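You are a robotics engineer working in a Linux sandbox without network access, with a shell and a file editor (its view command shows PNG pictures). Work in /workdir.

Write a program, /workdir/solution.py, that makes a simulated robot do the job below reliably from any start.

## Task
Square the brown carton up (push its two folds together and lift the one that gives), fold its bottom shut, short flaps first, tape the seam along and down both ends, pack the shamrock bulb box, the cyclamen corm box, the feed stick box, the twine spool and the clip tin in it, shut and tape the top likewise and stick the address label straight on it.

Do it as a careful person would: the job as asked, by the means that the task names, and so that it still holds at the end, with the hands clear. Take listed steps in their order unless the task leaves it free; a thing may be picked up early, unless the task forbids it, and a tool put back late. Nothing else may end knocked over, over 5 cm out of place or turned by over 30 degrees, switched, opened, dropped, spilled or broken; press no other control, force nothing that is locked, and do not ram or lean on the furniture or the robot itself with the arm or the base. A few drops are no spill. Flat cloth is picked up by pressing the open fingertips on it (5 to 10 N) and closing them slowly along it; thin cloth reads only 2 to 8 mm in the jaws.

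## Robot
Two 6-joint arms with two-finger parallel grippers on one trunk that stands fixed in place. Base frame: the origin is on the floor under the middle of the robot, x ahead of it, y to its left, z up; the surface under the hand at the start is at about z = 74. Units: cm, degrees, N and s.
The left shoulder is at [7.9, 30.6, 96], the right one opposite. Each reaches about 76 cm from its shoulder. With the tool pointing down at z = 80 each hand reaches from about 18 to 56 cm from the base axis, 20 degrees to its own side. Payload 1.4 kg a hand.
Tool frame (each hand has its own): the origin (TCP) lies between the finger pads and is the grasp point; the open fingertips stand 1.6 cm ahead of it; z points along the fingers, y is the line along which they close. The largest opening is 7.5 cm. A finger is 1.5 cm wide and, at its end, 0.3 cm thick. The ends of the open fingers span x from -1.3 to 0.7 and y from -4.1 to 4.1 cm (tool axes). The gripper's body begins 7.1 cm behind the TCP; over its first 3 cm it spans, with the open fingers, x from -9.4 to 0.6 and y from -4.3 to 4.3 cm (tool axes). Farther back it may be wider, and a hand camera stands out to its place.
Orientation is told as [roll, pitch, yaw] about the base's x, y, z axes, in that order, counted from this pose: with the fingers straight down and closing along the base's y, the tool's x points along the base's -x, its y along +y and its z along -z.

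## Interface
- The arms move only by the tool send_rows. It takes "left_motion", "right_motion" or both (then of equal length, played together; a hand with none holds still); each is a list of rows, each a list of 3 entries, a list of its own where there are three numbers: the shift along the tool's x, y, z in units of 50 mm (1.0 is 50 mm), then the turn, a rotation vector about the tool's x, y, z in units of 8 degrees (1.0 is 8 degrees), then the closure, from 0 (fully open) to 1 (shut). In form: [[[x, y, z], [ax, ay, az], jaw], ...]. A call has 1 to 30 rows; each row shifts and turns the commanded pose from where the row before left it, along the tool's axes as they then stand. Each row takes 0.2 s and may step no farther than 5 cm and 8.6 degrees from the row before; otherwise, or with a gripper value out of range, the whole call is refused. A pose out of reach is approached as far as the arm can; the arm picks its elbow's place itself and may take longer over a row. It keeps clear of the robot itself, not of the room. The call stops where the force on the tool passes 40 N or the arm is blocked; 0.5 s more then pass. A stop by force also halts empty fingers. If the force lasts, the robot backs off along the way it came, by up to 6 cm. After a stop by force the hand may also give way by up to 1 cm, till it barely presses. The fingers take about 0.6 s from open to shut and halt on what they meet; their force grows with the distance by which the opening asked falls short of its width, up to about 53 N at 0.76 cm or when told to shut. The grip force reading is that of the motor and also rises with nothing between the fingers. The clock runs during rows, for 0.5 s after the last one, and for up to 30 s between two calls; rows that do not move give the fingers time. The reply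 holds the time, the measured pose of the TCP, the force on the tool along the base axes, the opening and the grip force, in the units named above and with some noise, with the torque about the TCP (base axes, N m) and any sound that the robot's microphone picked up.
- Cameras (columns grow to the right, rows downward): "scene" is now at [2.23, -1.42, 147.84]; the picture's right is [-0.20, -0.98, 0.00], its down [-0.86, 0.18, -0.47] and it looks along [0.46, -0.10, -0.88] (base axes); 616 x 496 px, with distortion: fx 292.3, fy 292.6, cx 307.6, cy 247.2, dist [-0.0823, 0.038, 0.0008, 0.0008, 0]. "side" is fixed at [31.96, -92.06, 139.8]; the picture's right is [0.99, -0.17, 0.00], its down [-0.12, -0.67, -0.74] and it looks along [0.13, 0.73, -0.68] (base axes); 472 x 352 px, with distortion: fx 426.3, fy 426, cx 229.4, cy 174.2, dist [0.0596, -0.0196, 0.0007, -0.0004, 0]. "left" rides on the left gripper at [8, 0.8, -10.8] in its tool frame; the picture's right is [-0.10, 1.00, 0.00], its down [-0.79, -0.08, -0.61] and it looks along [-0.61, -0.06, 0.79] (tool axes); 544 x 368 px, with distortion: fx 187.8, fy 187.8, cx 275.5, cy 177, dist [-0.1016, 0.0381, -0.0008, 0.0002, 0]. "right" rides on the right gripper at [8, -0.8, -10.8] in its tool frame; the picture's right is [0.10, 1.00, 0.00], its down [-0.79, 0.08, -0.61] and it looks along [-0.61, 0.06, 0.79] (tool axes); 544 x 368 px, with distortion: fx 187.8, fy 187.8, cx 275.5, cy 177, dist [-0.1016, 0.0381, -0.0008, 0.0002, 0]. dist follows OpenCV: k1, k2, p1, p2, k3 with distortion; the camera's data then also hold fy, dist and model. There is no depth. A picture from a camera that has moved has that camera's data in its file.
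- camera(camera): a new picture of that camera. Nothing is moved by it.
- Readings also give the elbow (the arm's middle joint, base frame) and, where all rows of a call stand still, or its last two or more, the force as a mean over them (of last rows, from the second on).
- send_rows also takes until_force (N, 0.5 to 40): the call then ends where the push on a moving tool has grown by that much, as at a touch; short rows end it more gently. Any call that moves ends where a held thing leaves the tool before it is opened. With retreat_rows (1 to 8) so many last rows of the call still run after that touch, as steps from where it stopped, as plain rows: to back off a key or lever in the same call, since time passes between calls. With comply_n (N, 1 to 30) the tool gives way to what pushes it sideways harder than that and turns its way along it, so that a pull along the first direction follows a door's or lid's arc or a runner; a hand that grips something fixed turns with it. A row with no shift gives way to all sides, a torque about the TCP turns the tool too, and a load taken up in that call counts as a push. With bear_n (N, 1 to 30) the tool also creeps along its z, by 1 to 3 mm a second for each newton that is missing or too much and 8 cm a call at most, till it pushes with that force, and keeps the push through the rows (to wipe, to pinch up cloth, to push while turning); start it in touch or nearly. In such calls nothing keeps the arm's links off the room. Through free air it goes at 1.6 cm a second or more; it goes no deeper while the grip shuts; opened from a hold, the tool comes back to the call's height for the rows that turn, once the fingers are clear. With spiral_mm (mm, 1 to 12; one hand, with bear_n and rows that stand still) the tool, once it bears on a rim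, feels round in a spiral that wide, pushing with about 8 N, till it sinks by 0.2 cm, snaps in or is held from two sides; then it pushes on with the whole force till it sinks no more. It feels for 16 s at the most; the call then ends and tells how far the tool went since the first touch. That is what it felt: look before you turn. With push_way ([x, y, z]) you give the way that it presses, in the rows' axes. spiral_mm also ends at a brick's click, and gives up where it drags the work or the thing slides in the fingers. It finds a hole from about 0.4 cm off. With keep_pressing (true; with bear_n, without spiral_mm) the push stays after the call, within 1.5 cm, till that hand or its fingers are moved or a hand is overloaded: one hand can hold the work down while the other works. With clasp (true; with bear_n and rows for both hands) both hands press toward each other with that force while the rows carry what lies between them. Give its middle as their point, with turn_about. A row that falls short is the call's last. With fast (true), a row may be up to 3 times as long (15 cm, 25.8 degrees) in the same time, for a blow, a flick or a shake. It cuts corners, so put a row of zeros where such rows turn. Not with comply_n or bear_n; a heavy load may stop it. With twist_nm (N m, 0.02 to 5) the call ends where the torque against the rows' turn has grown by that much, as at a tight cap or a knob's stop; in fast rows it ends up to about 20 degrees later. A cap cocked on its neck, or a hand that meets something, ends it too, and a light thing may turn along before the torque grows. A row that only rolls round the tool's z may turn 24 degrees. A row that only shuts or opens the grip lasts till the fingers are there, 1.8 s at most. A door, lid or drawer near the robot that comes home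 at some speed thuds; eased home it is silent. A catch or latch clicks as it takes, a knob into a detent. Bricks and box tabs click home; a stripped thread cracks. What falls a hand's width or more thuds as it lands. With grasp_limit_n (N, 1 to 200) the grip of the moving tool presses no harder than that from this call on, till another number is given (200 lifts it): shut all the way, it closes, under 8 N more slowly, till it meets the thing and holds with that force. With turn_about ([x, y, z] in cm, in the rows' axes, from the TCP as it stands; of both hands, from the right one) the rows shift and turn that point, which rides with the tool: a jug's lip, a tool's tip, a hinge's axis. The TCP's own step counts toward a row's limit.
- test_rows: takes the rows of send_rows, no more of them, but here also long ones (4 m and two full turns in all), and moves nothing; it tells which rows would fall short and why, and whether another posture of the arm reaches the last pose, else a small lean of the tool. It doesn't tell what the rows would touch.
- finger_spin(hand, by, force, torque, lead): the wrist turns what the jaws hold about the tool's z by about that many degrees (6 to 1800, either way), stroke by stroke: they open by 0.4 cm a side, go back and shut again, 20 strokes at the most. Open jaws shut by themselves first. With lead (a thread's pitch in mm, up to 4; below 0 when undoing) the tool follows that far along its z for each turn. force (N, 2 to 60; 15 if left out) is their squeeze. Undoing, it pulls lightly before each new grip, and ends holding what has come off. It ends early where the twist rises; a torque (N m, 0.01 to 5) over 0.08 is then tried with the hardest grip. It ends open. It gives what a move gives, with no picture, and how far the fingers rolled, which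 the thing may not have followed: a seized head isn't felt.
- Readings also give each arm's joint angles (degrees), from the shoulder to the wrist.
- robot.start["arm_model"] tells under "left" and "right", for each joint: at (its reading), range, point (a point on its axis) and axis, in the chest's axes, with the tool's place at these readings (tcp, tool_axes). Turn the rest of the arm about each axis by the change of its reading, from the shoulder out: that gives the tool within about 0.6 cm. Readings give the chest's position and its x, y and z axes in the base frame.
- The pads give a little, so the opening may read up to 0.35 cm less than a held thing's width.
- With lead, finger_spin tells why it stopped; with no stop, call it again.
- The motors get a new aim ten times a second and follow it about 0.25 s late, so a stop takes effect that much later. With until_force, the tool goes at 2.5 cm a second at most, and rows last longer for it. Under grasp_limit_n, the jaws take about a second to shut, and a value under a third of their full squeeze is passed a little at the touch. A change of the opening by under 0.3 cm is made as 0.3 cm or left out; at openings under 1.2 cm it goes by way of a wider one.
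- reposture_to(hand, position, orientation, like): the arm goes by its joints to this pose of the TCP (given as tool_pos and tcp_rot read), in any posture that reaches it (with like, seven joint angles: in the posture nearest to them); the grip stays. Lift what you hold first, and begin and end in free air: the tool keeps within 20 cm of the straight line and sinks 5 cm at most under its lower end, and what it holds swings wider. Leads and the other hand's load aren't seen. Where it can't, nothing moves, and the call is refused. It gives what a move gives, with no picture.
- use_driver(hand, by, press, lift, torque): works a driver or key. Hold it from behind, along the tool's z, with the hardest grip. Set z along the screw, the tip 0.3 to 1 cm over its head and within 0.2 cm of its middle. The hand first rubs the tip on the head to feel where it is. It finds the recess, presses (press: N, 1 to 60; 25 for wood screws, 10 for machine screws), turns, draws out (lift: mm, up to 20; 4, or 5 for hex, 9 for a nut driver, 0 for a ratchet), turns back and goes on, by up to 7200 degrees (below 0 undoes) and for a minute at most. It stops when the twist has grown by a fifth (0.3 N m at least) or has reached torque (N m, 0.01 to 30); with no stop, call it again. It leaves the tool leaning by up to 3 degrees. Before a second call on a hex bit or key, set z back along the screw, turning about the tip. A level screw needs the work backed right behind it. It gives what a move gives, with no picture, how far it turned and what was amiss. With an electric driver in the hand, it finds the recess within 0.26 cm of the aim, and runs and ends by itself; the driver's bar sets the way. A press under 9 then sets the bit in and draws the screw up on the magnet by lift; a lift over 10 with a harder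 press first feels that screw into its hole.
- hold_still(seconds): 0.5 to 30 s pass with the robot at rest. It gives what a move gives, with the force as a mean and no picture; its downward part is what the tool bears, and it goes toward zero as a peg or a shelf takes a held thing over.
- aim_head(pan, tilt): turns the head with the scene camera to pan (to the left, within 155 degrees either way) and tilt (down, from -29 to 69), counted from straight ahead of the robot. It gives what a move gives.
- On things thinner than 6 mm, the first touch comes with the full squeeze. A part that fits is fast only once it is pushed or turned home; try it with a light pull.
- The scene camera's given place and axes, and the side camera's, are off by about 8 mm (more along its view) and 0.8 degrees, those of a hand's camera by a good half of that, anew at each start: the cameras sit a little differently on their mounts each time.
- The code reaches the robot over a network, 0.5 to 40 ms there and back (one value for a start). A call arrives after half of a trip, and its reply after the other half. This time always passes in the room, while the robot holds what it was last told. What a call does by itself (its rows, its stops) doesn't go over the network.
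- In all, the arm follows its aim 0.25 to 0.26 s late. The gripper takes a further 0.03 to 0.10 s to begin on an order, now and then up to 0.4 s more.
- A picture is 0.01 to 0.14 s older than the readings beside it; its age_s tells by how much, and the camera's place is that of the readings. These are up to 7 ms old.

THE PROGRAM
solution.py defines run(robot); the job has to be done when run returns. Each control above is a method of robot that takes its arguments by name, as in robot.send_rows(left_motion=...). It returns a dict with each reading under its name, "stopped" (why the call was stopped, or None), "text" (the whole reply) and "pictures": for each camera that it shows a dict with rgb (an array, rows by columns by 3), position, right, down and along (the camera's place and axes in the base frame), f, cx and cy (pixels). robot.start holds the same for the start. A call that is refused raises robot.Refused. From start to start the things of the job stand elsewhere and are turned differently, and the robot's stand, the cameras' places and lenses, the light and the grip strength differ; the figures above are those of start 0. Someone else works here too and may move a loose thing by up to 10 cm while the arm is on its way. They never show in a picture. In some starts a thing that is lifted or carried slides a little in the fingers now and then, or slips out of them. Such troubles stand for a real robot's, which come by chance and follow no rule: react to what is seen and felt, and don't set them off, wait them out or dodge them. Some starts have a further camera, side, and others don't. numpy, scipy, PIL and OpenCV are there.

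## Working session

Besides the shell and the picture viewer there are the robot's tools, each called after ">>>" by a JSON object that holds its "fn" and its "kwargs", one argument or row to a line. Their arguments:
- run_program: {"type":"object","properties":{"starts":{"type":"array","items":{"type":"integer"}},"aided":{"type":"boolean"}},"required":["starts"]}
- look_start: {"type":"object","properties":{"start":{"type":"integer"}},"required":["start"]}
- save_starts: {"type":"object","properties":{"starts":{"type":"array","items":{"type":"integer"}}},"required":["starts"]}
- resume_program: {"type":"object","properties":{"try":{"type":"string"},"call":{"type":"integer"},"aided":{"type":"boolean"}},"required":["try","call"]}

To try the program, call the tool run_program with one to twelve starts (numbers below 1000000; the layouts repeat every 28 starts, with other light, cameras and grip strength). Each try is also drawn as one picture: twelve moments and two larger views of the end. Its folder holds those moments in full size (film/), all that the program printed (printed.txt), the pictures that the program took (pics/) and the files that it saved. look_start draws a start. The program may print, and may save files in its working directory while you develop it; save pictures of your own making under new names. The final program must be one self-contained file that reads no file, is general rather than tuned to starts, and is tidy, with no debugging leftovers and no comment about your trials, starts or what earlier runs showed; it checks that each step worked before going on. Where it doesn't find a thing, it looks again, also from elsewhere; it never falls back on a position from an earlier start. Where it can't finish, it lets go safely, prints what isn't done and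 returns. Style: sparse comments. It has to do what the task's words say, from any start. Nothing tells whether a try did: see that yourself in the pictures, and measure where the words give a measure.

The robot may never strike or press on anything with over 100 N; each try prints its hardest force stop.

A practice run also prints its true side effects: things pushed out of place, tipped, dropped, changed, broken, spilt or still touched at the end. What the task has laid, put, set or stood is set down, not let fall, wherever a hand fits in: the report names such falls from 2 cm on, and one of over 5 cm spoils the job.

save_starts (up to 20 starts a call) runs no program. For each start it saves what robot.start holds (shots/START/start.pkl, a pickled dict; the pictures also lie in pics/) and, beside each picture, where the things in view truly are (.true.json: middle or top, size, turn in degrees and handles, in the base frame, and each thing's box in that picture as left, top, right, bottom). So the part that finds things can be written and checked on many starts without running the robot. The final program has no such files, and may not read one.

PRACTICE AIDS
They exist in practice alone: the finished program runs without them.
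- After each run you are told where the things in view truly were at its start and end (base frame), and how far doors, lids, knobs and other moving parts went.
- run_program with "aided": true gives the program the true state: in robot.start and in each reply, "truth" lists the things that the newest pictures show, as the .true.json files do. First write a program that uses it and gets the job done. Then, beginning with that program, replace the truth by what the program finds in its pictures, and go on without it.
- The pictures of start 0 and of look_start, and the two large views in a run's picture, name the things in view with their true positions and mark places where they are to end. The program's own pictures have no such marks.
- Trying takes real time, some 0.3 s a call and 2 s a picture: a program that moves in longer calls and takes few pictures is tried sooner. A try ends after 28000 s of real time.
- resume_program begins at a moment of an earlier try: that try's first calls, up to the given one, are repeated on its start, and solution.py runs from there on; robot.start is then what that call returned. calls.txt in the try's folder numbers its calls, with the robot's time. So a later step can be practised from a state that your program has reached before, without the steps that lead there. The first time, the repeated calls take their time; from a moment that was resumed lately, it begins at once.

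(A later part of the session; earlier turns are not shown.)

```bash
cd /workdir && cat tools/dry2.py tools/dry.py; cat src/g_eyes.py src/i_fold.py src/j_tape.py
```

```text
"""Kinematic dry run of the whole job with ideal perception: dry2.py layouts [-v] [upto step]"""
import sys,time,traceback
exec(open('/workdir/tools/vis.py').read())
TB=pickle.load(open('/workdir/tools/tables.pkl','rb'))
GUNS={1:(53.9,-45,-4),2:(61,-69,-14),9:(50,-55,7),13:(50,-69,10),20:(47,-73,29),23:(49,-53,29),4:(50,-49,10),5:(50,-49,10),14:(50,-49,10)}
import os
if os.path.exists('/workdir/tools/guns.txt'): GUNS.update({int(l.split()[0]):tuple(map(float,l.split()[1:4])) for l in open('/workdir/tools/guns.txt')})
V='-v' in sys.argv
class Fake:
    def __init__(s,start): s.start=dict(start); s.at={}; s.rows=0; s.calls=0
    def send_rows(s,**k):
        r=dict(J.rig.last); r.update(stopped=None,text=''); s.calls+=1
        for h in HANDS:
            if h+'_motion' in k:
                p,R=s.at.get(h) or J.rig.cmd[h]; p=p.copy()
                for d,w,j in k[h+'_motion']:
                    p=p+R@np.array(d)*5; R=R@from_rotvec(np.array(w)*8)
                s.at[h]=(p,R); r[h+'_tool_pos']=p; r[h+'_tcp_rot']=to_rpy(R); r[h+'_opening']=max(7.5*(1-j),J.width if j==1 else 0); n=len(k[h+'_motion'])
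        s.rows+=n; return r
    def hold_still(s,seconds): return J.rig.last
    def aim_head(s,pan,tilt): return J.rig.last
def where():
    return '/'.join([f.name for f in traceback.extract_stack() if f.filename=='<string>' and f.name not in ('must','follow','travel','stroke','approach','roll','go','<genexpr>','<listcomp>','play')][-2:])
def flag(kind,v):
    k=(STEP,where(),kind); FL[k]=max(FL.get(k,0),v)
class Dry(Job):
    width=0
    def survey(s):
        L=layout(N); tb=TB[N][0].copy(); tb[1]={12:30,27:35}.get(N,tb[1]); s.table=tb=np.round(tb/5)*5; fl=true_flat(N); s.carton=lying_carton(fl,heading(fl[2]),2)
        po=poster_box(TB[N][1] if N in (1,2,9,13,20,23) else vec(tb[0]+43,tb[1]-60,0))
        s.room.boxes={"table":table_box(*tb,8),"poster":Box(po.middle+po.axes[:,0],po.axes,po.half*2+(3,2,2))}
        t=L['address label']; s.feeder=vec(*t['centre'][:2],t['yaw']+90); s.room.boxes.update(feeder_boxes(s.feeder,7.5))
        g=vec(*fl[:2],0)+heading(fl[2])*43+heading(fl[2]+90)*5
        s.gun=vec(*GUNS.get(N,(min(g[0],60),g[1],np.clip(fl[2]+100,-15,29)))); s.room.boxes.update(gun_boxes(s.gun))
        for k in ITEMS: s.note(Item(k,L[k]['centre'],L[k]['yaw'],ITEMS[k][1]))
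        s.rest(*HANDS,poses=ASIDE)
    def seek(s,name,*a): s.width=ITEMS[name][1][1] if name in ITEMS else 2.3
    def see_gun(s,*a): return True
    def see_carton(s,*g,**k): s.carton=g[0] if g else s.carton; return s.carton
    def relay(s,item,*a):
        Job.relay(s,item,*a); NOTE.append(f"{item.name[:2]}>{s.items[item.name].middle[0]:.0f},{s.items[item.name].middle[1]:.0f}")
exec(open('/workdir/tools/dry_more.py').read())
Rig.look=lambda s,n:None
_stroke=Room.stroke
def stroke(s,hand,*a,**k):
    r=_stroke(s,hand,*a,**k)
    if s.cost>CT and 'opening_place' not in where() and 'drag' not in where(): flag('cost'+hand[0],s.cost)
    return r
Room.stroke=stroke; CT=12
_play=Rig.play
def play(s,tracks,options):
    for h,t in tracks.items():
        for p,R,j,push in t[::2]+t[-1:]:
            c=s.arms[h].command(p,R,push); r=reachable(h,*c,push[1]); e=np.linalg.norm(rotvec(c[1].T@r[1]))+5*np.linalg.norm(c[0]+c[1]@push[1]-r[0]-r[1]@push[1])
            if e>4: flag('reach'+h[0],e)
            pts=np.vstack([*hand_points(round(max(7.5*(1-j),0),1)),J.room.held[h]])@R.T+p
            for k,b in J.room.boxes.items():
                d=b.distance(pts).min()
                if d<0.1 and k!='table' and not (k.startswith('gun') and 'gun' in where()) and not (k.startswith('feeder l') and 'label' in where()) and not (k.startswith('item') and (where().endswith('drag') or np.linalg.norm((b.middle-p)[:2])<2.5 or where().endswith(('stow','stow/release')))): flag('hit'+h[0]+' '+k.replace('item ','')[:8],0.3-d)
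    return _play(s,tracks,options)
Rig.play=play
upto=int(sys.argv[2]) if len(sys.argv)>2 and sys.argv[2].isdigit() else 99
for N in eval(sys.argv[1]):
    fake=Fake(pickle.load(open(f'/workdir/shots/{N}/start.pkl','rb'))); J=Dry(fake); FL={}; NOTE=[]; t0=time.time(); err=''
    try:
        for STEP,(name,f) in enumerate(J.steps()[:upto]): f(); NOTE+=['|'] if STEP==1 else []
    except Exception as e: err=f'FAIL {STEP} {e} '+'/'.join(f.name for f in traceback.extract_tb(e.__traceback__)[1:]) if isinstance(e,Failed) else traceback.format_exc()
    print(f"{N}: r{J.roll_spot} s{J.spot} p{J.pack_spot} {' '.join(NOTE)} {time.time()-t0:.0f}s",err)
    if FL: print('    ','; '.join(f"{k[0]}:{k[1]} {k[2]} {v:.{1 if v<5 else 0}f}" for k,v in FL.items()),flush=True)
"""Runs solution.py with an ideal fake robot (no physics) to catch planning errors."""
import sys,os,runpy,pickle,numpy as np,time
os.makedirs('/tmp/dry',exist_ok=True); os.chdir('/tmp/dry')
G=runpy.run_path('/workdir/solution.py'); g=G['run'].__globals__; g['DRY']=True
class Fake:
    Refused=RuntimeError
    def __init__(s,start): s.start=start; s.pose=None
    def state(s):
        rig=g['Rig'].me
        r=dict(rig.last); r.update(stopped=None,text='',pictures=s.start['pictures']); return r
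    def send_rows(s,**k):
        r=s.state(); rig=g['Rig'].me
        for h in g['HANDS']:
            if h+'_motion' in k:
                p,R=s.at.get(h) or rig.cmd[h]; p=p.copy(); low=99
                for d,w,j in k[h+'_motion']:
                    p=p+R@np.array(d)*5; R=R@g['from_rotvec'](np.array(w)*8); low=min(low,g['margin'](h,p,R))
                if low<4: g['print'](f'!! {h} margin {low:.0f} at',p.round(1),g['solve_arm'](h,p,R)[0].round())
                s.at[h]=(p,R); r[h+'_tool_pos']=p; r[h+'_tcp_rot']=g['to_rpy'](R); r[h+'_opening']=max(7.5*(1-j),s.hold.get(h,0))
        return r
    at={}; hold={}
    def camera(s,camera): return dict(pictures=s.start['pictures'],truth=[],text='')
    def hold_still(s,seconds): return s.state()
    def aim_head(s,pan,tilt): return s.state()
old=g['Rig'].__init__
def init(self,robot): old(self,robot); g['Rig'].me=self
g['Rig'].__init__=init
g['show']=lambda *a,**k:None; g['true_carton']=lambda c:c
n=sys.argv[1] if len(sys.argv)>1 else '4'
start=pickle.load(open(f'/workdir/shots/{n}/start.pkl','rb'))
sys.path.insert(0,'/workdir/tools'); from layouts import layout
start['truth']=list(layout(n).values())
t=time.time(); G['run'](Fake(start)); print(''.join(l[:200].rstrip()+'\n' for l in open('log.txt') if not l.startswith('    ') ),f'{time.time()-t:.0f}s')


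ASIDE = {"left": (vec(20, 54, 102), rpy(0, -15, 55)), "right": (vec(17, -58, 101), rpy(0, -15, -65))}
REST = {"left": (vec(26, 46, 102), rpy(0, -20, 25)), "right": (vec(24, -52, 103), rpy(0, -20, -40))}
SWEEP = {"left": [(-10, 40, 60, 65, 35, -80), (20, 20, 130, -45, -70, -75), (30, 35, 90, 75, -50, -65),
                  (30, 20, 90, 75, -45, 80), (-5, 30, 90, 65, 40, 65), (-15, 30, 110, -35, 65, 65)],
         "right": [(-25, 20, 95, 75, 40, -85), (30, 0, 125, 55, -65, -105), (30, 35, 90, 75, -50, -65),
                   (25, 0, 130, 65, -65, 40), (15, -25, 120, 45, 40, 65), (-25, 5, 125, 65, 45, 100)]}


def gun_boxes(place):
    middle, axes = lying_gun(place)
    parts = {"roll": ((3.9, 1), 0, (10.5, 6.2, 5.8)), "roll across": ((3.9, 1), 90, (10.5, 6.2, 5.8)),
             "nose": ((10.5, -3.4), -20, (10, 5, 5.8)), "handle": ((-8.4, -1.65), 0, (14, 3, 3.4))}
    return {"gun " + key: Box(middle + axes @ vec(*at, 0), turn(Z, place[2] + yaw), size) for key, (at, yaw, size) in parts.items()}


class Eyes:
    """What is known of the things, and the looks that keep it true."""

    def __init__(self, robot):
        self.rig = Rig(robot)
        self.room = Room(self.rig)
        self.carton = self.gun = self.home = self.grip = self.feeder = self.table = self.sought = None
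        self.items, self.packed, self.tumbled, self.loads = {}, {}, set(), {}

    def take_up(self, hand, name, points, put_back):
        """Notes what the hand holds, its outline in the tool's frame, and how to be rid of it."""
        self.loads[hand], self.room.held[hand] = (name, self.rig.opening(hand), put_back), points

    def unload(self, hand):
        self.loads.pop(hand, None)
        self.rig.arms[hand].weight = NO_PUSH
        self.room.held[hand] = np.zeros((0, 3))

    def slipped(self, hand):
        stop = self.rig.last["stopped"] or ""
        return hand in self.loads and (self.rig.opening(hand) < self.loads[hand][1] - 1.5 or f"({hand} hand): the held thing left" in stop)

    def check(self, arrived):
        for hand in filter(self.slipped, HANDS):
            raise Failed(f"the {self.loads[hand][0]} has slipped from the {hand} hand")
        if not arrived:
            raise Failed(f"a move was cut short: {self.rig.last['stopped'] or 'out of reach'}")

    def must(self, paths, **options):
        self.check(self.rig.follow(paths, **options))

    def go(self, hand, p, R, jaw=None, wanted=2.5, **more):
        self.check(self.room.travel(hand, p, R, jaw, wanted, extra=self.carton.panels() if self.carton else (), **more))

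    def rest(self, *hands, poses=REST):
        for hand in hands:
            if np.linalg.norm(self.rig.goal[hand][0] - poses[hand][0]) > 2:
                self.go(hand, *poses[hand], wanted=3)

    def survey(self):
        """Finds all things, and the arms' errors from many views of the table and the flat carton."""
        rig, room = self.rig, self.room
        room.boxes = {"low": Box((70, 0, 70), np.eye(3), (106, 200, 28)), "far": Box((80, -20, 90), np.eye(3), (46, 120, 26))}
        rig.head(-15, 52)
        for _ in range(3):
            self.rest(*HANDS, poses=ASIDE)
            cams = [rig.look("scene")]
            flat = find_flat(cams[0])
            if flat is None:
                rig.head(-15 + room.rng.uniform(-15, 15), 56)
                continue
            self.table, flat = calibrate(rig, cams, find_table(cams[0]), flat, (8, 4, 3))
            middle = vec(*flat[:2], 0) + heading(flat[2]) * 8.5
            for hand in HANDS:
                for q in SWEEP[hand]:
                    self.go(hand, *chain(hand, q + np.eye(6)[0] * bearing(middle - shoulder(hand)))[2:], wanted=3)
                    rig.wait(0.5)
                    cams.append(rig.look(hand))
                self.rest(hand, poses=ASIDE)
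            cams.append(rig.look("scene"))
            after, _, seen = refine(cams[-1:], flat_carton, flat, ("card",), (2, 2, 5))
            if seen > 0.5 and (np.abs(after - flat) < (0.4, 0.4, 1)).all():
                break
        else:
            raise Failed("the flat carton was not found lying still")
        self.table, flat = calibrate(rig, cams, self.table, flat, (30, 20, 10, 5, 3))
        self.carton = lying_carton(flat, heading(flat[2]), 2)
        poster = poster_box(find_poster(cams[-1], self.table))
        room.boxes = {"table": table_box(*self.table, 8), "poster": Box(poster.middle + poster.axes[:, 0], poster.axes, poster.half * 2 + (3, 2, 2))}
        front, left = self.table
        self.seek("label", self.see_feeder, vec(front + 30, left - 30, 0), 25, cams[-1])
        self.seek("tape gun", self.see_gun, vec(front + 25, left - 95, 0), 25, cams[-1])
        for name in ITEMS:
            self.seek(name, partial(self.see_item, name), vec(front + 30, left - 25, 0), 36, cams[-1])

    def seek(self, name, see, near, reach, cam=None):
        """Looks from the head, then with the arms out of the view, then through a hand's camera."""
        rig = self.rig
        if see(cam or rig.look("scene"), near, reach):
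            return
        self.rest(*HANDS, poses=ASIDE)
        if see(rig.look("scene"), near, max(reach, 25)):
            return
        hand = HANDS[int(near[1] < -15)]
        for swing in (0, 25, -25):
            way = bearing(near - shoulder(hand)) + swing
            self.go(hand, shoulder(hand) + heading(way) * 34 + Z * 9, rpy(0, -35, way))
            if see(rig.look(hand), near, max(reach, 25)):
                return
        raise Failed(f"the {name} was not found")

    def look_again(self, hand, name, see, near):
        """From where the hand hovers; a thing that was just found from elsewhere is not sought a second time."""
        just, self.sought = self.sought == name, None
        if not see(self.rig.look(hand), near, 12) and not just:
            self.seek(name, see, near, 12)
            self.sought = name

    def hidden(self, cam, *but):
        """The pixels that show something other than the open table: known large things and the arms."""
        solids = [b.corners() for key, b in self.room.boxes.items() if not key.startswith(("table", "item", "feeder label", *but))]
        mask = covered(cam, solids + [b.corners() for b in self.carton.panels()], 2)
        mask |= ~covered(cam, [Box(vec(*self.table, TABLE) + (35, -60, 2.5), np.eye(3), (74, 124, 5)).corners()])
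        return mask | arms_in_view(self.rig, cam)

    def see_feeder(self, cam, near, reach):
        place = find_feeder(cam, near, reach, self.hidden(cam, "feeder"))
        if place is not None:
            self.feeder = place
            self.room.boxes.update(feeder_boxes(place, 7.5))
        return place is not None

    def see_gun(self, cam, near, reach):
        place = find_gun(cam, near, reach, self.hidden(cam, "gun"))
        if place is not None:
            self.gun = place
            self.room.boxes.update(gun_boxes(place))
        return place is not None

    def see_item(self, name, cam, near, reach):
        item = find_item(cam, name, near, reach, self.hidden(cam), name in self.tumbled)
        if item:
            self.note(item)
        return item is not None

    def note(self, item):
        self.items[item.name] = item
        self.room.boxes["item " + item.name] = item.box()

    def see_carton(self, *guesses, reach=4.0):
        """Measures the carton where it is expected or, failing that, farther round."""
        guesses = guesses or [self.carton]
        self.carton = guesses[0]
        for attempt, (far, turns) in enumerate(((reach, 14), (13, 35), (20, 60))):
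            cam = self.rig.look("scene")
            shears = [c.but(shear=c.shear + more) for c in guesses for more in (0, -25, 20)[:3 if attempt and c.limp and c.shear > 70 else 1]]
            fits = [track(cam, c, far, turns, 12 * (c.limp and c.shear > 5)) for c in shears]
            carton, seen, wrong = max(fits, key=lambda fit: fit[1] - 3 * fit[2] - mislit(cam, fit[0]))
            if seen > 0.3 and wrong < 0.12:
                self.carton = carton
                return carton
        raise Failed("the carton does not stand as it should")

    def see_tube(self, near, angles):
        return self.see_carton(*(lying_carton(near.wall(0)[0], near.axes[:, 0], a) for a in angles), reach=6)


HEEL = vec(-5, 0, -1.85)
SOFT_GRIP, FULL_GRIP, PIN = 12, 200, 17


class Folder(Squarer):
    def flap_stroke(self, hand, i, angles, choices, offset=0.0, radius=6.7, force=(3, 0), **more):
        carton = self.carton
        flaps = [carton.flap(carton.upper, i, a) for a in angles]
< truncated lines 275-283 >
...     carton, angles = self.carton, np.linspace(0, peak, 10)
        paths = {}
        for hand, i in zip(HANDS, (3, 1)):
            out = carton.wall(i)[2]
            ways = [out * cos(a) - carton.frame()[1] * sin(a) for a in (0, 25, 45)]
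            choices = [[aim(-way * sin(lean) - Z * cos(lean), way) for lean in np.interp(angles, (0, 135), (55, 12))] for way in ways]
            paths[hand] = self.flap_stroke(hand, i, angles, choices, other=())
            self.approach(hand, paths[hand][0], out * 3)
        self.must(paths, step=0.8)
        self.must({h: [p[:3] + (NO_PUSH,) for p in path[:1:-1]] for h, path in paths.items()}, step=1.2)
        self.see_carton(carton.folded({1: peak * 0.55, 3: peak * 0.55}))

    def pinch_poses(self, carton, i, angles, **more):
        """The left hand on the left edge of a long flap, rolling with it."""
        ex = carton.frame()[0]
        flaps = [carton.flap(carton.upper, i, a) for a in angles]
        tips = [hinge + way * 7 - ex * 10.8 for hinge, _, way, _ in flaps]
        choices = [[aim(ex * cos(dip) - way * sin(dip), -way) for _, _, way, _ in flaps] for dip in (10, 25, 0)]
        scenes = [carton.panels(without=[(carton.upper, i)])] * len(angles)
        poses = self.room.stroke("left", tips, choices, scenes, point=np.zeros(3), opening=0.4, stiff=(40, 4, 40), **more)
        return pressed(poses, 1, -Z * 2)

    def take_flap(self, i, pose):
        """A flap that is missed is taken to be bent farther."""
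        p, R = pose[:2]
        self.approach("left", (p, R, 0.3), -R[:, 2] * 6, 2)
        if moved(self.carton, self.see_carton()) > 1:
            raise Failed("the carton has moved")
        self.must({"left": [(p,)]}, step=1)
        self.must({"left": [(p, R, 1)]}, grasp_limit_n=FULL_GRIP)
        if not 0.12 < self.rig.opening("left") < 0.6:
            self.carton = self.carton.folded({i: (self.carton.flaps[self.carton.upper, i] + 22) % 66})
            raise Failed("the long flap was not gripped")

    def leave_flap(self, pose, jaw):
        p, R = pose[:2]
        out = self.room.ease("left", p - R[:, 2] * 4.5, R, 0 * Z, stiff=(1, 1, 5), wanted=3, play=14, other=())[:2]
        self.must({"left": [(p, R, jaw, NO_PUSH)]})
        self.must({"left": [(p - R[:, 2] * 1.5, out[1]), out]}, step=1, spin=4)

    def fold_near(self):
        """The right hand's fingers bar the short flaps until the near long one lies over them."""
        carton = self.carton
        ex, ey, top = carton.frame()
        near = carton.sides()[0]
        flat = carton.folded({1: 90, 3: 90})
        R = aim(-ex * sin(37) - Z * cos(37), Z)
        bar = (top + ey * 2.2 - Z * 0.8 - R @ HEEL, R, 1, (-Z * 4, HEEL))
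        above = self.room.ease("right", top + ey * 2.5 + Z * 10 + ex * 4, R, HEEL, other=(), extra=flat.panels())[:2] + (1, NO_PUSH)
        path = self.pinch_poses(flat, near, np.maximum((0, 14, 28, 42, 55, 66, 76), carton.flaps[carton.upper, near]), other=())
        self.take_flap(near, path[0])
        self.approach("right", above, 0, 2)
        self.must({"right": [(bar[0] + Z * 4, R), bar]}, step=0.8)
        self.must({"left": path[:4]}, step=0.7, spin=4)
        self.must({"right": [(bar[0] + Z, R, 1, NO_PUSH), (bar[0] + Z * 4,), above, (above[0] + ex * 8 - ey * 4,)]}, step=1.2)
        self.must({"left": path[4:] + [pose[:3] + (NO_PUSH,) for pose in path[:2:-1]]}, step=0.8, spin=4)
        self.leave_flap(path[3], 0.6)
        self.see_carton(flat.folded({near: 33}))

    def holding(self):
        """The open left hand's way over the near flap, until it has a fingertip on each."""
        ex, ey, _ = self.carton.frame()
        choices = [aim(ex * sin(a) - Z * cos(a), -Z) for a in (40, 25)] + [aim(ex * sin(45) - Z * cos(45), Z)]
        path = self.flap_stroke("left", self.carton.sides()[0], (12, 30, 50, 65, 80, 92), choices, ey * 4.1 - ex * 8.7, np.linspace(6.8, 4, 6), (5, 2),
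                                opening=7.5, stiff=(20, 0.5, 20), other=())
        return [(p, R, 0, push) for p, R, _, push in path]

    def hold_shut(self):
        """The left hand bends the far flap down and the right one pins it; then the open left hand takes the near one along and holds both."""
        rig, carton = self.rig, self.carton
        ex = carton.frame()[0]
        far = carton.sides()[1]
        path = self.pinch_poses(carton, far, np.linspace(carton.flaps[carton.upper, far], 77, 6), other=())
        right = self.flap_stroke("right", far, (77, 92), spun(-ex * 0.8 - Z, -cross(Z, ex)), ex * 5, 6.2, stiff=(0.6, 0.6, 0.4), other=self.holding()[:3])
        self.take_flap(far, path[0])
        self.must({"left": path}, step=0.7, spin=4)
        self.carton = carton.folded({far: 77})
        self.approach("right", right[0], Z * 4, 2)
        self.must({"right": [right[0][:3], (None, None, 1, (-Z * 5, TIP))]}, step=0.6)
        self.leave_flap(path[-1], 0.83)
        self.must({"right": [right[1][:3], (None, None, 1, (-Z * PIN - cross(Z, ex), TIP))]}, step=0.6)
        if moved(carton, self.see_carton(carton.folded({far: 90}))) > 3:
            raise Failed("the carton slid away under the far flap")
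        carton = self.carton
        ex, ey, _ = carton.frame()
        left = self.holding()
        self.approach("left", left[0], Z * 1.5 - ex * 5, 1.5)
        self.must({"left": [left[0][:3]] + left[1:] + [(None, None, 0, (ex + ey * 1.5 - Z * 12, TIP)), ()]}, step=0.6)
        p = right[-1][0]
        self.must({"right": [(p, None, 1, NO_PUSH), (p + Z * 7 + ex * 4,)]}, step=1.2)
        self.bear_down(left[-1])
        self.see_carton(carton.folded({0: 90, 1: 90, 2: 90, 3: 90}))
        if moved(carton, self.carton) > 2 or abs(rig.pose("left")[0][2] - rig.goal["left"][0][2]) > 1.2:
            raise Failed("the flaps are not held shut")

    def bear_down(self, pose):
        """Only steep fingers get a hold on the card. They push toward the carton's middle, or it would tip."""
        ex = self.carton.frame()[0]
        p, R = self.rig.pose("left")
        tip = vec(*(p + R @ TIP)[:2], (pose[0] + pose[1] @ TIP)[2])
        steep = aim(ex * sin(28) - Z * cos(28), pose[1][:, 0])
        self.must({"left": [(tip - steep @ TIP, steep, 0, (ex * 3.5 - Z * PIN, TIP))]}, step=0.6, spin=3)


ROLLER, ROLLER_RADIUS, GUN_WEIGHT = vec(14.15, -5.05, 0), 1.2, 4.2
GUN_POINTS = np.array([(3.9 + 5.25 * cos(a), 1 + 5.25 * sin(a), z) for z in (-2.9, 2.9) for a in range(0, 360, 30)]
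                      + [p for z in (-2.9, 2.9) for p in ((15.3, -5, z), (14.15, -6.2, z), (13.2, -2.4, z), (-15.3, -1.65, z / 2))])
WORK_GRIP = (vec(-6.4, -1.65, -0.3), turn(Y, -15) @ rpy(0, 0, 180))
GRIPS = [(vec(-6.4, -1.65, z), rpy(0, -lean, 0)) for z, lean in ((0.1, 45), (-0.1, 30), (-0.3, 15))] + [WORK_GRIP]


def gripping(gun, grip):
    return gun[0] + gun[1] @ grip[0], gun[1] @ grip[1]


def gun_at(roller, way, tilt):
    """The gun upright on its roller, rolling along a level way; a negative tilt leans the handle ahead."""
    axes = aim(cross(Z, way), way * sin(tilt) - Z * cos(tilt))
    return roller - axes @ ROLLER, axes


class Taper(Folder):
    def take_gun(self, grip):
        """Gives False where the gun has gone elsewhere or stays behind."""
        rig, before = self.rig, self.gun
        p, R = gripping(lying_gun(before), grip)
        self.go("right", p + Z * 8 - R[:, 2] * 2, R, 0.25)
        self.look_again("right", "tape gun", self.see_gun, before)
        p, R = gripping(lying_gun(self.gun), grip)
        if np.linalg.norm(rig.goal["right"][0] - p - Z * 8 + R[:, 2] * 2) > 2.5 or abs(wrap(self.gun[2] - before[2])) > 15:
            return False
        self.must({"right": [(p + Z * 5 - R[:, 2], R), (p,)]}, step=1.5)
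        self.must({"right": [(p, R, 1)]}, grasp_limit_n=FULL_GRIP)
        if not 1.6 < rig.opening("right") < 3:
            raise Failed("the tape gun was not gripped")
        self.room.forget("gun")
        self.take_up("right", "tape gun", (GUN_POINTS - grip[0]) @ grip[1], partial(self.lay_gun, self.gun))
        self.grip, self.home = grip, self.gun if self.home is None else self.home
        rig.arms["right"].weight = (-Z * GUN_WEIGHT, (vec(1, -0.5, 0) - grip[0]) @ grip[1])
        self.must({"right": [(p,), (p + Z * 5,)]}, step=1)
        return True

    def lay_gun(self, place):
        rig = self.rig
        p, R = gripping(lying_gun(place), self.grip)
        self.go("right", p + Z * 4, R)
        self.must({"right": [(p,)]}, step=1)
        self.unload("right")
        self.gun = place
        self.room.boxes.update(gun_boxes(place))
        self.must({"right": [(p,), ()]})
        self.must({"right": [(p, R, 0.25)]})
        self.must({"right": [(p + Z * 8 - R[:, 2] * 2,)]}, step=2)
        self.see_gun(rig.look("right"), place, 4)

    def grip_merit(self, grip, *places):
        """Positive where the right hand reaches the gun at all these places and is clear."""
        arm, gaps = self.rig.arms["right"], self.room.checker("right", 5.6, ("table", "gun"), self.carton.panels(), ())
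        poses = [gripping(lying_gun(place), grip) for place in places]
        return min(min((arm.reach(p + Z * up, R) - 5) / 5, gaps(arm.joints(p + Z * up, R))[1].min(), 2) for p, R in poses for up in (0, 7))

    def move_gun(self, place):
        """Goes by way of the parking place where no grip serves both ends."""
        for _ in range(5):
            if np.linalg.norm((self.gun - place)[:2]) < 3 and abs(wrap(self.gun[2] - place[2])) < 10:
                return
            options = [(self.grip_merit(grip, self.gun, to) - 0.1 * rank - 1.5 * detour, grip, to)
                       for detour, to in enumerate((place, self.parking)) for rank, grip in enumerate(GRIPS)]
            _, grip, to = max(options, key=lambda option: option[0])
            self.rest("left")
            if self.take_gun(grip):
                self.lay_gun(to)
        raise Failed("the tape gun did not come to its place")

    def parking_place(self, zones):
        """A place beside the work where the right hand can take the gun both ways."""
        arm, table, options = self.rig.arms["right"], self.room.boxes["table"], []
        for x, y, yaw in product(range(33, 52, 2), range(-68, -40, 2), range(-130, -99, 6)):
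            place = vec(*(vec(x, y, 0) - turn(Z, yaw) @ WORK_GRIP[0])[:2], yaw)
            middle, axes = gun = lying_gun(place)
            points = GUN_POINTS @ axes.T + middle
            clear = min(zone.distance(points).min() for zone in zones)
            inside = -max(table.distance(vec(*(middle + axes @ vec(*foot, 0))[:2], TABLE - 4)) for foot in ((3.9, 4), (3.9, -2), (8, 0)))
            if clear > 4 and inside > 1:
                poses = [gripping(gun, grip) for grip in (GRIPS[0], WORK_GRIP)]
                spare = min(arm.reach(p + Z * up, R) for p, R in poses for up in (0, 7))
                stretch = max(np.hypot(*(vec(x, y, 0) - shoulder("right"))[:2]) - 50, 0)
                options.append((min(spare, 16) + min(clear, 14) + 2 * min(inside, 4) - stretch, *place))
        if not options:
            raise Failed("no place was found to lay the tape gun")
        return np.array(max(options)[1:])

    def gun_path(self, steps):
        """steps: the roller's place along the seam and above it, the gun's tilt, and the push along the seam and up."""
        ex, _, top = self.carton.frame()
        point = (ROLLER - self.grip[0]) @ self.grip[1]
        return [(*gripping(gun_at(top + ex * s + Z * z, -ex, tilt), self.grip), 1, (ex * along + Z * up, point)) for s, z, tilt, along, up in steps]

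    def roller(self):
        """Its place along the seam and above it."""
        p, R = self.rig.pose("right")
        ex, _, top = self.carton.frame()
        at = p + R @ self.grip[1].T @ (ROLLER - self.grip[0]) - top
        return at @ ex, at[2]

    def hold_aside(self, gun_path):
        """Pins the carton by its far flap, clear of the gun's way."""
        ex, ey, top = self.carton.frame()
        tip = top - ex * 8.5 + ey * 6.5
        choices = [R for a in (-30, -50) for R in spun(turn(Z, a) @ ex * sin(52) - Z * cos(52), -Z, (-55, 0, 55))]
        p, R = self.room.stroke("left", [tip], choices, [self.carton.panels()], stiff=(0.6, 0.6, 0.3), wanted=3, other=gun_path)[0]
        self.approach("left", (p, R, 1), Z * 4, 2)
        self.must({"left": [(p,), (p, R, 1, (-Z * 6, TIP))]}, step=0.8)
        if abs(self.rig.pose("left")[0][2] - p[2]) > 1.5:
            raise Failed("the flaps did not stay shut")
        self.must({"left": [(p, R, 1, (ex - ey * 1.5 - Z * PIN, TIP))]}, step=0.8)

    def roll(self, steps, brace=None):
        """Gives how often tape was heard to come off the roll. brace: the left hand's push along the seam and across it."""
        paths = {"right": self.gun_path(steps)}
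        if brace is not None:
            ex, ey, _ = self.carton.frame()
            paths["left"] = [(None, None, None, (ex * brace[0] + ey * brace[1] - Z * PIN, TIP))]
        self.rig.heard = ""
        self.must(paths, step=0.6, spin=3)
        return self.rig.heard.count("rip")

    def unpin(self):
        self.must({"left": [(None, None, None, NO_PUSH), (self.rig.goal["left"][0] + Z * 4 - self.carton.frame()[0] * 1.5,)]}, step=1)

    def tape(self):
        """Rolls the gun up the right wall, along the seam and down the left wall, where it cuts."""
        self.go("right", *self.gun_path([(17, -5, 12, 0, 0)])[0][:2], wanted=2)
        for push in (6, 8, 10):
            self.roll([(13.6, -5, 12, 0, 0)], (3.5, 0))
            if self.roll([(13.5, -5, 12, -push, 0), (13.5, -1.5, 12, -push, 2)], (push + 1.5, 0)):
                break
            self.roll([(15, -1.5, 12, 0, 0), (15, -5, 12, 0, 0)], (3.5, 0))
        else:
            raise Failed("the tape did not take on the wall")
        self.roll([(13.5, 0, 12, -3, 2)], (5.5, 0))
        for height in (2.7, 3.8, 5):
            self.roll([(13.5, height, 10, 0, 1), (10, height, 6, 0, 0)], (3.5, 0))
            if self.roller()[0] < 12:
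                break
        if not self.roll([(10, 1.3, 6, 0, 0), (10, 1.3, 6, 0, -6), (2, 1.3, 0, -1, -6)]) or self.roller()[0] > 5:
            raise Failed("the tape did not take on the seam")
        self.unpin()
        along = [(-6, 1.3, -15, 0, -6), (-10.5, 1.3, -35, 0, -6), (-12.2, 1.3, -45, 0, -4)]
        down = [(-13.5, -1.8, -55, 0, 0), (-13.5, -1.8, -55, 6, 0), (-13.5, -6.2, -55, 6, -1)]
        self.hold_aside(self.gun_path(along[:2] + [(-14.8, 0.5, -54, 0, 0)] + down[2:]))
        self.roll(along)
        for more in (0, 1.2, 2.4):
            self.roll([(-13.5 - more, 1.6, -50, -1, 0), (-14.8 - more, 0.5, -54, -1, 0), (-14.8 - more, -1.8, -55, 0, 0)])
            if self.roller()[1] < 0:
                break
        self.roll(down[:1])
        self.roll(down[1:], (-2, -1.5))
        self.roll([(-13.5, -6.2, -42, 5, 0), (-14, -6.2, -28, 4, 0)], (-1.5, -1.5))
        self.roll([(-14.2, -6.2, -28, 0, 0), (-18, -5, -28, 0, 0), (-19, 4, -28, 0, 0)], (1, -1.5))
        self.unpin()
```

```bash
cd /workdir && sed -n 1,18p src/i_fold.py && cat src/h_square.py
```

```text
HEEL = vec(-5, 0, -1.85)
SOFT_GRIP, FULL_GRIP, PIN = 12, 200, 17


class Folder(Squarer):
    def flap_stroke(self, hand, i, angles, choices, offset=0.0, radius=6.7, force=(3, 0), **more):
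        carton = self.carton
        flaps = [carton.flap(carton.upper, i, a) for a in angles]
        tips = [hinge + way * r + out * 0.4 + offset for (hinge, _, way, out), r in zip(flaps, np.broadcast_to(radius, len(flaps)))]
        poses = self.room.stroke(hand, tips, choices, [carton.folded({i: a}).panels() for a in angles], **more)
        return pressed(poses, 1, [force[1] * way - force[0] * out for _, _, way, out in flaps])

    def approach(self, hand, pose, offset, wanted=2.5):
        self.go(hand, pose[0] + offset, pose[1], pose[2], wanted)

    def fold_short(self, peak):


def jaw_for(opening):
    return float(np.clip(1 - opening / 7.5, 0, 1))


def pressed(poses, jaw, forces, point=TIP):
    forces = np.broadcast_to(forces, (len(poses), 3))
    return [(p, R, jaw, (force, point)) for (p, R), force in zip(poses, forces)]


def spun(z, x, angles=(0, -50, 50, -100, 100)):
    return [aim(z, turn(z, a) @ x) for a in angles]


def swept_zones(poses, opening):
    """The ground that a hand passes over at the height of the items."""
    points = np.vstack([np.vstack(hand_points(opening)) @ R.T + p for p, R in poses])
    low = np.float32(points[points[:, 2] < TABLE + 4.3, :2])
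    return [Box(vec(*middle, TABLE), turn(Z, yaw), (*size, 60)) for middle, size, yaw in [cv2.minAreaRect(low)]] if len(low) else []


def moved(a, b):
    return np.linalg.norm(a.middle - b.middle) + 0.2 * np.linalg.norm(rotvec(a.axes.T @ b.axes)) + 0.15 * abs(a.shear - b.shear)


# The tube's angle, its shift to the right, the push along the right wall and across it, and the right hand's lean.
CRACKING = [(2, 0, 21, 0), (9, 0, 21, 2), (15, 0, 17, 3.5), (26, 0, 12, 3.5), (36, 0, 10, 3), (47, 0, 9, 3), (58, 0, 8, 3), (69, 0, 7, 3)]
RAISING = [(0, 0, 7, 2, 10), (26, 0, 10, 3.5, 10), (36, 0, 9, 3, 10), (47, 0, 8, 3, 7), (60, 0, 7, 3, 0), (75, 0, 8, 3, -10), (90, 0, 8, 3, -23),
           (90, 0.2, 7, 3, -23), (90, 9, 7, 3, -23), (105, 9, 10, 2.5, -35), (120, 9, 7, 2.5, -42), (138, 9, 4, 2.5, -46)]
SQUARE, AJAR = 8, 7
CLASP = 4.8


class Tube:
    """The carton's states on the way through some steps, a centimetre left of where it lies."""

    def __init__(self, flat, steps):
        self.ex, self.ey = ex, ey = flat.axes[:, 0], flat.axes[:, 2]
        angles = [max(step[0], flat.shear) for step in steps]
        feet = [vec(*flat.wall(0)[0][:2], TABLE) + ex * (step[1] * (flat.shear < 50) - 1) for step in steps]
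        self.states = [lying_carton(foot, ex, angle) for foot, angle in zip(feet, angles)]
        self.scenes = [state.panels() for state in self.states]
        self.left = [foot - ey * 3 - ex * 12.6 + Z * (2.5 if step[1] else 0.1) for foot, step in zip(feet, steps)]
        self.right = [foot - ey * 3 + ex * 12 + self.way(angle) * 17 + Z * CARD for foot, angle in zip(feet, angles)]
        self.pushes = [self.way(angle + 90) * step[3] - self.way(angle) * step[2] for angle, step in zip(angles, steps)]
        self.braces = [ex * (3 + step[1] / 3) if step[1] else ex * (-push @ ex - 1) - Z * 4 for push, step in zip(self.pushes, steps)]

    def way(self, angle):
        return self.ex * cos(angle) + Z * sin(angle)

    def leaning(self, side, swing, lean, flip=1):
        d = turn(Z, side * swing) @ self.ex * side
        return aim(d * sin(lean) - Z * cos(lean), -cross(Z, d) * side * flip)


class Squarer(Eyes):
    cracks = 0

    def bracing(self, flat, **more):
        """The left fingertip's path at the left fold, and how hard the hand is put to it."""
        room, tube = self.room, Tube(flat, RAISING[:SQUARE + 1])
        choices = [tube.leaning(1, 0, 35, -1)] + [tube.leaning(1, swing, 35 + swing / 8) for swing in (0, 25, 50, 65)]
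        poses = room.stroke("left", tube.left[:2], choices, tube.scenes, stiff=(20, 20, 20), wanted=1.5, other=(), **more)
        cost = room.cost
        poses += room.stroke("left", tube.left[2:], [poses[-1][1]], tube.scenes[2:], after=poses[-1][1], other=(), **more)
        return pressed(poses, 1, tube.braces), max(cost, room.cost / 1.5)

    def cracking(self, flat, **more):
        """The right fingertip's corner in the right fold."""
        tube, corner = Tube(flat, CRACKING), vec(0.7, 0.3, 1.6)
        choices = [tube.leaning(-1, *pair) for pair in ((60, 47), (40, 44), (20, 42))]
        tips, scenes = [tube.right[0] + tube.ex * 3] + tube.right, tube.scenes[:1] + tube.scenes
        poses = self.room.stroke("right", tips, choices, scenes, point=corner, stiff=(10, 10, 10), wanted=1.5, other=(), **more)
        return pressed(poses[1:], 1, tube.pushes, corner), self.room.cost

    def raising(self, flat, **more):
        """The right fingers' flank on the right fold, leaning over it more and more."""
        tube = Tube(flat, RAISING)
        axes = [aim(-tube.way(90 - step[4]) + tube.ey * 0.15, -tube.ey) for step in RAISING]
        flank = vec(0, -0.8 * np.sign(axes[0][:, 1] @ tube.ex), 0.4)
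        tips = [tip + Z * 0.3 for tip in tube.right]
        poses = self.room.stroke("right", tips, [axes], tube.scenes, point=flank, stiff=(6, 0.7, 6), other=(), **more)
        return pressed(poses, 1, tube.pushes, flank), 2 * self.room.cost

    def squaring_cost(self, flat, bound=np.inf):
        cost = 0
        for plan, weight in ((self.bracing, 1.7), (self.cracking, 1), (self.raising, 1)):
            if cost < bound:
                cost = max(cost, weight * plan(flat, skip=("item",))[1])
        return cost

    def opening_place(self, bearable):
        """The flat carton as it lies or, if the hands lack room there, slid to the nearest place where they have it."""
        flat = self.carton
        best = (0 if flat.shear > AJAR else self.squaring_cost(flat), flat)
        if best[0] < bearable:
            return flat
        foot, way = flat.wall(0)[0], bearing(flat.axes[:, 0])
        fixed = [box for key, box in self.room.boxes.items() if not key.startswith(("table", "item"))]
        shifts = product((0, -4, -8, -12, 4), (0, -4, 4), (0, -88 - way, -98 - way))
        for dx, dy, yaw in sorted(shifts, key=lambda d: np.hypot(*d[:2]) + 0.15 * abs(d[2]))[1:]:
            half, there = (lying_carton(foot + vec(dx, dy, 0) * s, heading(way + yaw * s), 2) for s in (0.5, 1))
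            points = np.vstack([edge_points(box.corners()[[0, 2, 6, 4]], True, 2) for box in half.panels() + there.panels()])
            if there.middle[0] > self.table[0] + 8 and points[:, 0].min() > 18 and min(box.distance(points).min() for box in fixed) > 1.2:
                best = min(best, (self.squaring_cost(there, best[0]), there), key=lambda option: option[0])
                if best[0] < 2.5:
                    break
        return best[1]

    def slide(self, there):
        """Drags the flat carton under the fingertips of both hands."""
        flat, paths = self.carton, {}
        bent = Box(PLATFORM.middle, PLATFORM.axes, PLATFORM.half * 2 + 7)
        for hand, s in zip(HANDS, (-2, 21)):
            tips = [c.wall(0)[0] + c.axes[:, 0] * s + c.axes[:, 2] * 3 + Z for c in (flat, there)]
            out = heading(bearing(tips[0] - shoulder(hand)))
            choices = [R for lean in (10, 28) for R in spun(out * sin(lean) - Z * cos(lean), -out, (0, 60, -60))]
            start, end = self.room.stroke(hand, tips, choices, [[bent]] * 2, stiff=(2, 2, 0.3), play=8, skip=("table",), other=())
            way = tips[1] - tips[0]
            pull = way / max(np.linalg.norm(way), 3) * 3 - Z * 9
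            paths[hand] = [start, (*start, 1, (-Z * 9, TIP)), (*start, 1, (pull, TIP)), end, (), (*end, 1, (-Z * 9, TIP)), (*end, 1, NO_PUSH)]
            self.go(hand, start[0] + Z * 4, start[1], 1)
        if moved(flat, self.see_carton()) < 2:
            self.must(paths, step=0.7, spin=2.5)
            self.must({hand: [(path[-1][0] + Z * 6,)] for hand, path in paths.items()})
            self.see_carton(there, reach=8)

    def square(self):
        """Pushes the folds together and lifts the right one, then folds the tube well past square, so that it stays open."""
        flat = self.carton
        ex, ajar = flat.axes[:, 0], flat.shear > AJAR
        left, right = self.bracing(flat)[0], (self.raising if ajar else self.cracking)(flat)[0]
        self.go("left", left[0][0] + Z * 6, left[0][1], 1)
        self.go("right", right[0][0] + ex * 3 + Z * 6, right[0][1], 1)
        if moved(flat, self.see_carton()) > 0.8:
            return
        self.must({"left": [(left[0][0] + Z,)]}, step=1.5)
        self.must({"left": [(*left[0][:3], (-Z * 3, TIP))]}, step=0.3)
        if not ajar:
            self.crack(flat, left[0], right, (0.5, 0.62, 0.38)[self.cracks % 3])
            self.cracks += 1
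            there = Tube(flat, CRACKING).states[2]
            seen = self.see_tube(there, (18, 6))
            if seen.shear <= AJAR or np.linalg.norm((seen.wall(0)[0] - there.wall(0)[0]) @ there.axes * (1, 1, 0.5)) > 1.8:
                self.must({"left": [(None, None, 1, NO_PUSH), (left[0][0] + Z * 6,)]}, step=0.8)
                return
            flat = lying_carton(flat.wall(0)[0], ex, seen.shear)
            right = self.raising(flat)[0]
            self.go("right", right[0][0] + ex * 3 + Z * 3, right[0][1], 1, 1.5)
        self.raise_tube(flat, left, right)
        self.see_tube(self.carton, (88, 58, 28))

    def crack(self, flat, left, right, hover):
        """A flat tube opens only if the right fingertip meets its fold between the two layers, so that height is felt from the table."""
        rig, tube = self.rig, Tube(flat, CRACKING)
        p, R, _, (_, corner) = right[0]
        ex = tube.ex
        left = pressed([left[:2]] * len(right), 1, tube.braces)
        self.must({"right": [(p + ex * 3 + Z * 0.5,)]}, step=1.5)
        self.must({"right": [(p + ex * 3 - Z * 0.5, R, 1, (-Z * 3, corner))]}, step=0.3)
        level = rig.pose("right")[0][2] + hover
        p = vec(*p[:2], level)
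        for gap in (3, 2.6, 2.2, 1.8):
            self.must({"right": [(p + ex * gap, R, 1, NO_PUSH)]}, step=0.3)
            p[2] += 0.7 * (level - rig.pose("right")[0][2])
        self.must({"right": [(p, R, 1, (-ex * 4, corner))]}, step=0.3)
        light = (None, None, None, (ex * 3 - Z * 4, TIP))
        if (p - rig.pose("right")[0]) @ ex < 1.3:
            self.must({"left": [light, left[0]], "right": [(p, R, 1, (-ex * 7, corner)), (p, R, 1, right[0][3])]}, step=0.6)
            self.must({"left": left[1:], "right": right[1:]}, step=0.6)
            self.must({"left": [light], "right": [pose[:3] + (NO_PUSH,) for pose in right[:2:-1]]}, step=1)
            p, R = right[3][:2]
        self.must({"right": [(p + ex * 4, R, 1, NO_PUSH)]}, step=0.8)

    def raise_tube(self, flat, left, right):
        tube = Tube(flat, RAISING)
        p, R, _, (_, flank) = right[0]
        ex = tube.ex
        self.must({"right": [(p + ex * 2.5, R)]}, step=1.2)
        self.must({"right": [(p, R, 1, (-ex * 3, flank))]}, step=0.4)
        self.must({"left": left, "right": right[:len(left)]}, step=0.6)
        p, R = left[-1][:2]
        self.must({"left": [(p - ex * 2 + Z, R, 1, NO_PUSH), (p - ex * 3 + Z * 4,)]})
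        self.carton = tube.states[SQUARE]
        self.rest("left")
        self.must({"right": right[SQUARE + 1:]}, step=0.6)
        self.rig.wait(2)
        p, R = right[SQUARE][:2]
        self.must({"right": right[-2:SQUARE - 1:-1] + [(p, R, 1, NO_PUSH)]}, step=0.8)
        self.must({"right": [(p + tube.way(30) * 5,), (p + tube.way(30) * 9 + Z * 3,)]}, step=0.6)

    def clasp_plan(self, place, way, roll, lift):
        """The shut right fingertips on one end wall, and on the other the open left ones, which turn the carton and keep it square.
        Fingers hold on a wall only while they are nearly level. Gives the carton's states, the hands' poses, the left opening and a cost."""
        room, carton = self.room, self.carton
        start = bearing(carton.axes[:, 0])
        square = 92 + np.clip(0.5 * (90 - carton.shear), -6, 6) if carton.limp else 90.0
        states = [carton] * 2
        for s in np.linspace(0, 1, 7):
            state = carton.but(shear=carton.shear + (square - carton.shear) * min(2 * s, 1)).rolled(roll * s)
            states.append(state.at(carton.middle + (vec(*place, 0) - carton.middle) * s, start + wrap(way - start) * s).on_table(lift))
        states += [states[-1].on_table(-0.2), states[-1].on_table()]
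        ups = np.sign(np.round(carton.axes[2] + states[-1].axes[2]))
        scenes, frames = [c.panels() for c in states], [c.frame() for c in states]
        low = carton.stance == UPRIGHT and not roll
        away = np.r_[1, np.zeros(len(states) - 2), 1]
        tips = {h: [c.wall(i)[0] - c.wall(i)[1] * 4.5 * ups[1] + c.axes[:, 2] * (1.5 + low) * ups[2] + c.wall(i)[2] * (CARD / 2 + 3 * off) + Z * 2.5 * off
                    for c, off in zip(states, away)] for h, i in zip(HANDS, (3, 1))}
        if low:
            choices = [[aim(ex * cos(30) - Z * sin(30), ey * side) for ex, ey, _ in frames] for side in (-1, 1)]
            left = room.stroke("left", tips["left"], choices, scenes, stiff=(3, 1, 1), play=8, other=())
        else:
            sides = [side for side in (Z, -Z, Y, -Y)[:2 if carton.limp else 4] if max(c.axes[2] @ side for c in states) < 0.3]
            choices = [[aim(-c.wall(3)[2], c.axes @ side) for c in states] for side in sides]
            left = room.stroke("left", tips["left"], choices, scenes, opening=CLASP, stiff=(30, 0.8, 30), play=15 if roll else 30, slack=2, dip=9, other=())
        cost = room.cost
        for rises, more in (((22, 10), dict(play=10, dip=10)), ((40, 65, 90), dict(play=30))):
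            choices = [[aim(-ex, Z * sin(a) - ey * cos(a)) @ turn(Y, -27) for ex, ey, _ in frames] for a in rises]
            right = room.stroke("right", tips["right"], choices, scenes, point=FRONT, stiff=(3, 0.8, 1), slack=0, other=(), **more)
            if roll or room.cost < 8:
                break
        return states, {"left": left, "right": right}, CLASP * (not low), cost + room.cost

    def carry(self, place, way, roll=0, lift=1.2):
        """Takes the carton between both hands, rolls it about its seam and sets it down at a place, with the seam a given way."""
        rig = self.rig
        for _ in range(5):
            states, poses, opening, _ = self.clasp_plan(place, way, roll, lift)
            if self.clear(self.zones + swept_zones(poses["left"], opening), 0.8):
                continue
            squeeze = np.array([c.axes[:, 0] for c in states[1:-1]]) * (8.5 if roll else 7)
            paths = {"left": pressed(poses["left"][1:-1], jaw_for(opening), squeeze), "right": pressed(poses["right"][1:-1], 1, -squeeze)}
            for h in HANDS:
                self.go(h, *poses[h][0], paths[h][0][2])
            if moved(self.carton, self.see_carton()) < 1:
                break
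        else:
            raise Failed("the carton does not stay where it is")
        self.must({h: [paths[h][0][:3]] for h in HANDS}, step=0.7)
        self.must({h: [(None, None, None, (paths[h][0][3][0] * k / 5, TIP)) for k in range(1, 6)] for h in HANDS})
        for first, last in ((1, 4), (4, 6), (6, 8)):
            self.must({h: paths[h][first:last] for h in HANDS}, step=1.0, spin=4)
            tips = [p + R @ TIP for p, R in map(rig.pose, HANDS)]
            if (tips[1] - tips[0]) @ states[last].axes[:, 0] < LONG - 3:
                print("The carton has slipped from the hands.")
                break
        else:
            self.must({h: paths[h][-1:] for h in HANDS}, step=0.5)
            last = len(states) - 1
        self.must({h: [(None, None, None, (rig.goal[h][3][0] * k / 4, TIP)) for k in (3, 2, 1, 0)] for h in HANDS})
        out = {h: states[last].axes[:, 0] * side for h, side in zip(HANDS, (-1, 1))}
        self.must({h: [(rig.goal[h][0] + out[h] * 1.5,), (rig.goal[h][0] + out[h] * 3 + Z * 2.5,)] for h in HANDS}, step=0.8)
        ends = (states[-1], states[0]) if roll else states[-1:]
        self.see_carton(*(c.but(shear=90.0).at(states[last].middle, bearing(states[last].axes[:, 0])) for c in ends))

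    def bring(self, place, way, within=2.0):
        """Shifts the carton to a place; it is lifted only while it stands on open flaps."""
        for slack in (0, 1.5, 2.5, 3.5):
            if moved(self.carton, self.carton.at(place, way)) < within + slack and abs(self.carton.shear - 90) < 4 + slack:
                return
            self.carry(place, way, 0, 1.2 * (self.carton.stance == BOTTOM_UP))
        raise Failed("the carton did not come to its place")
```

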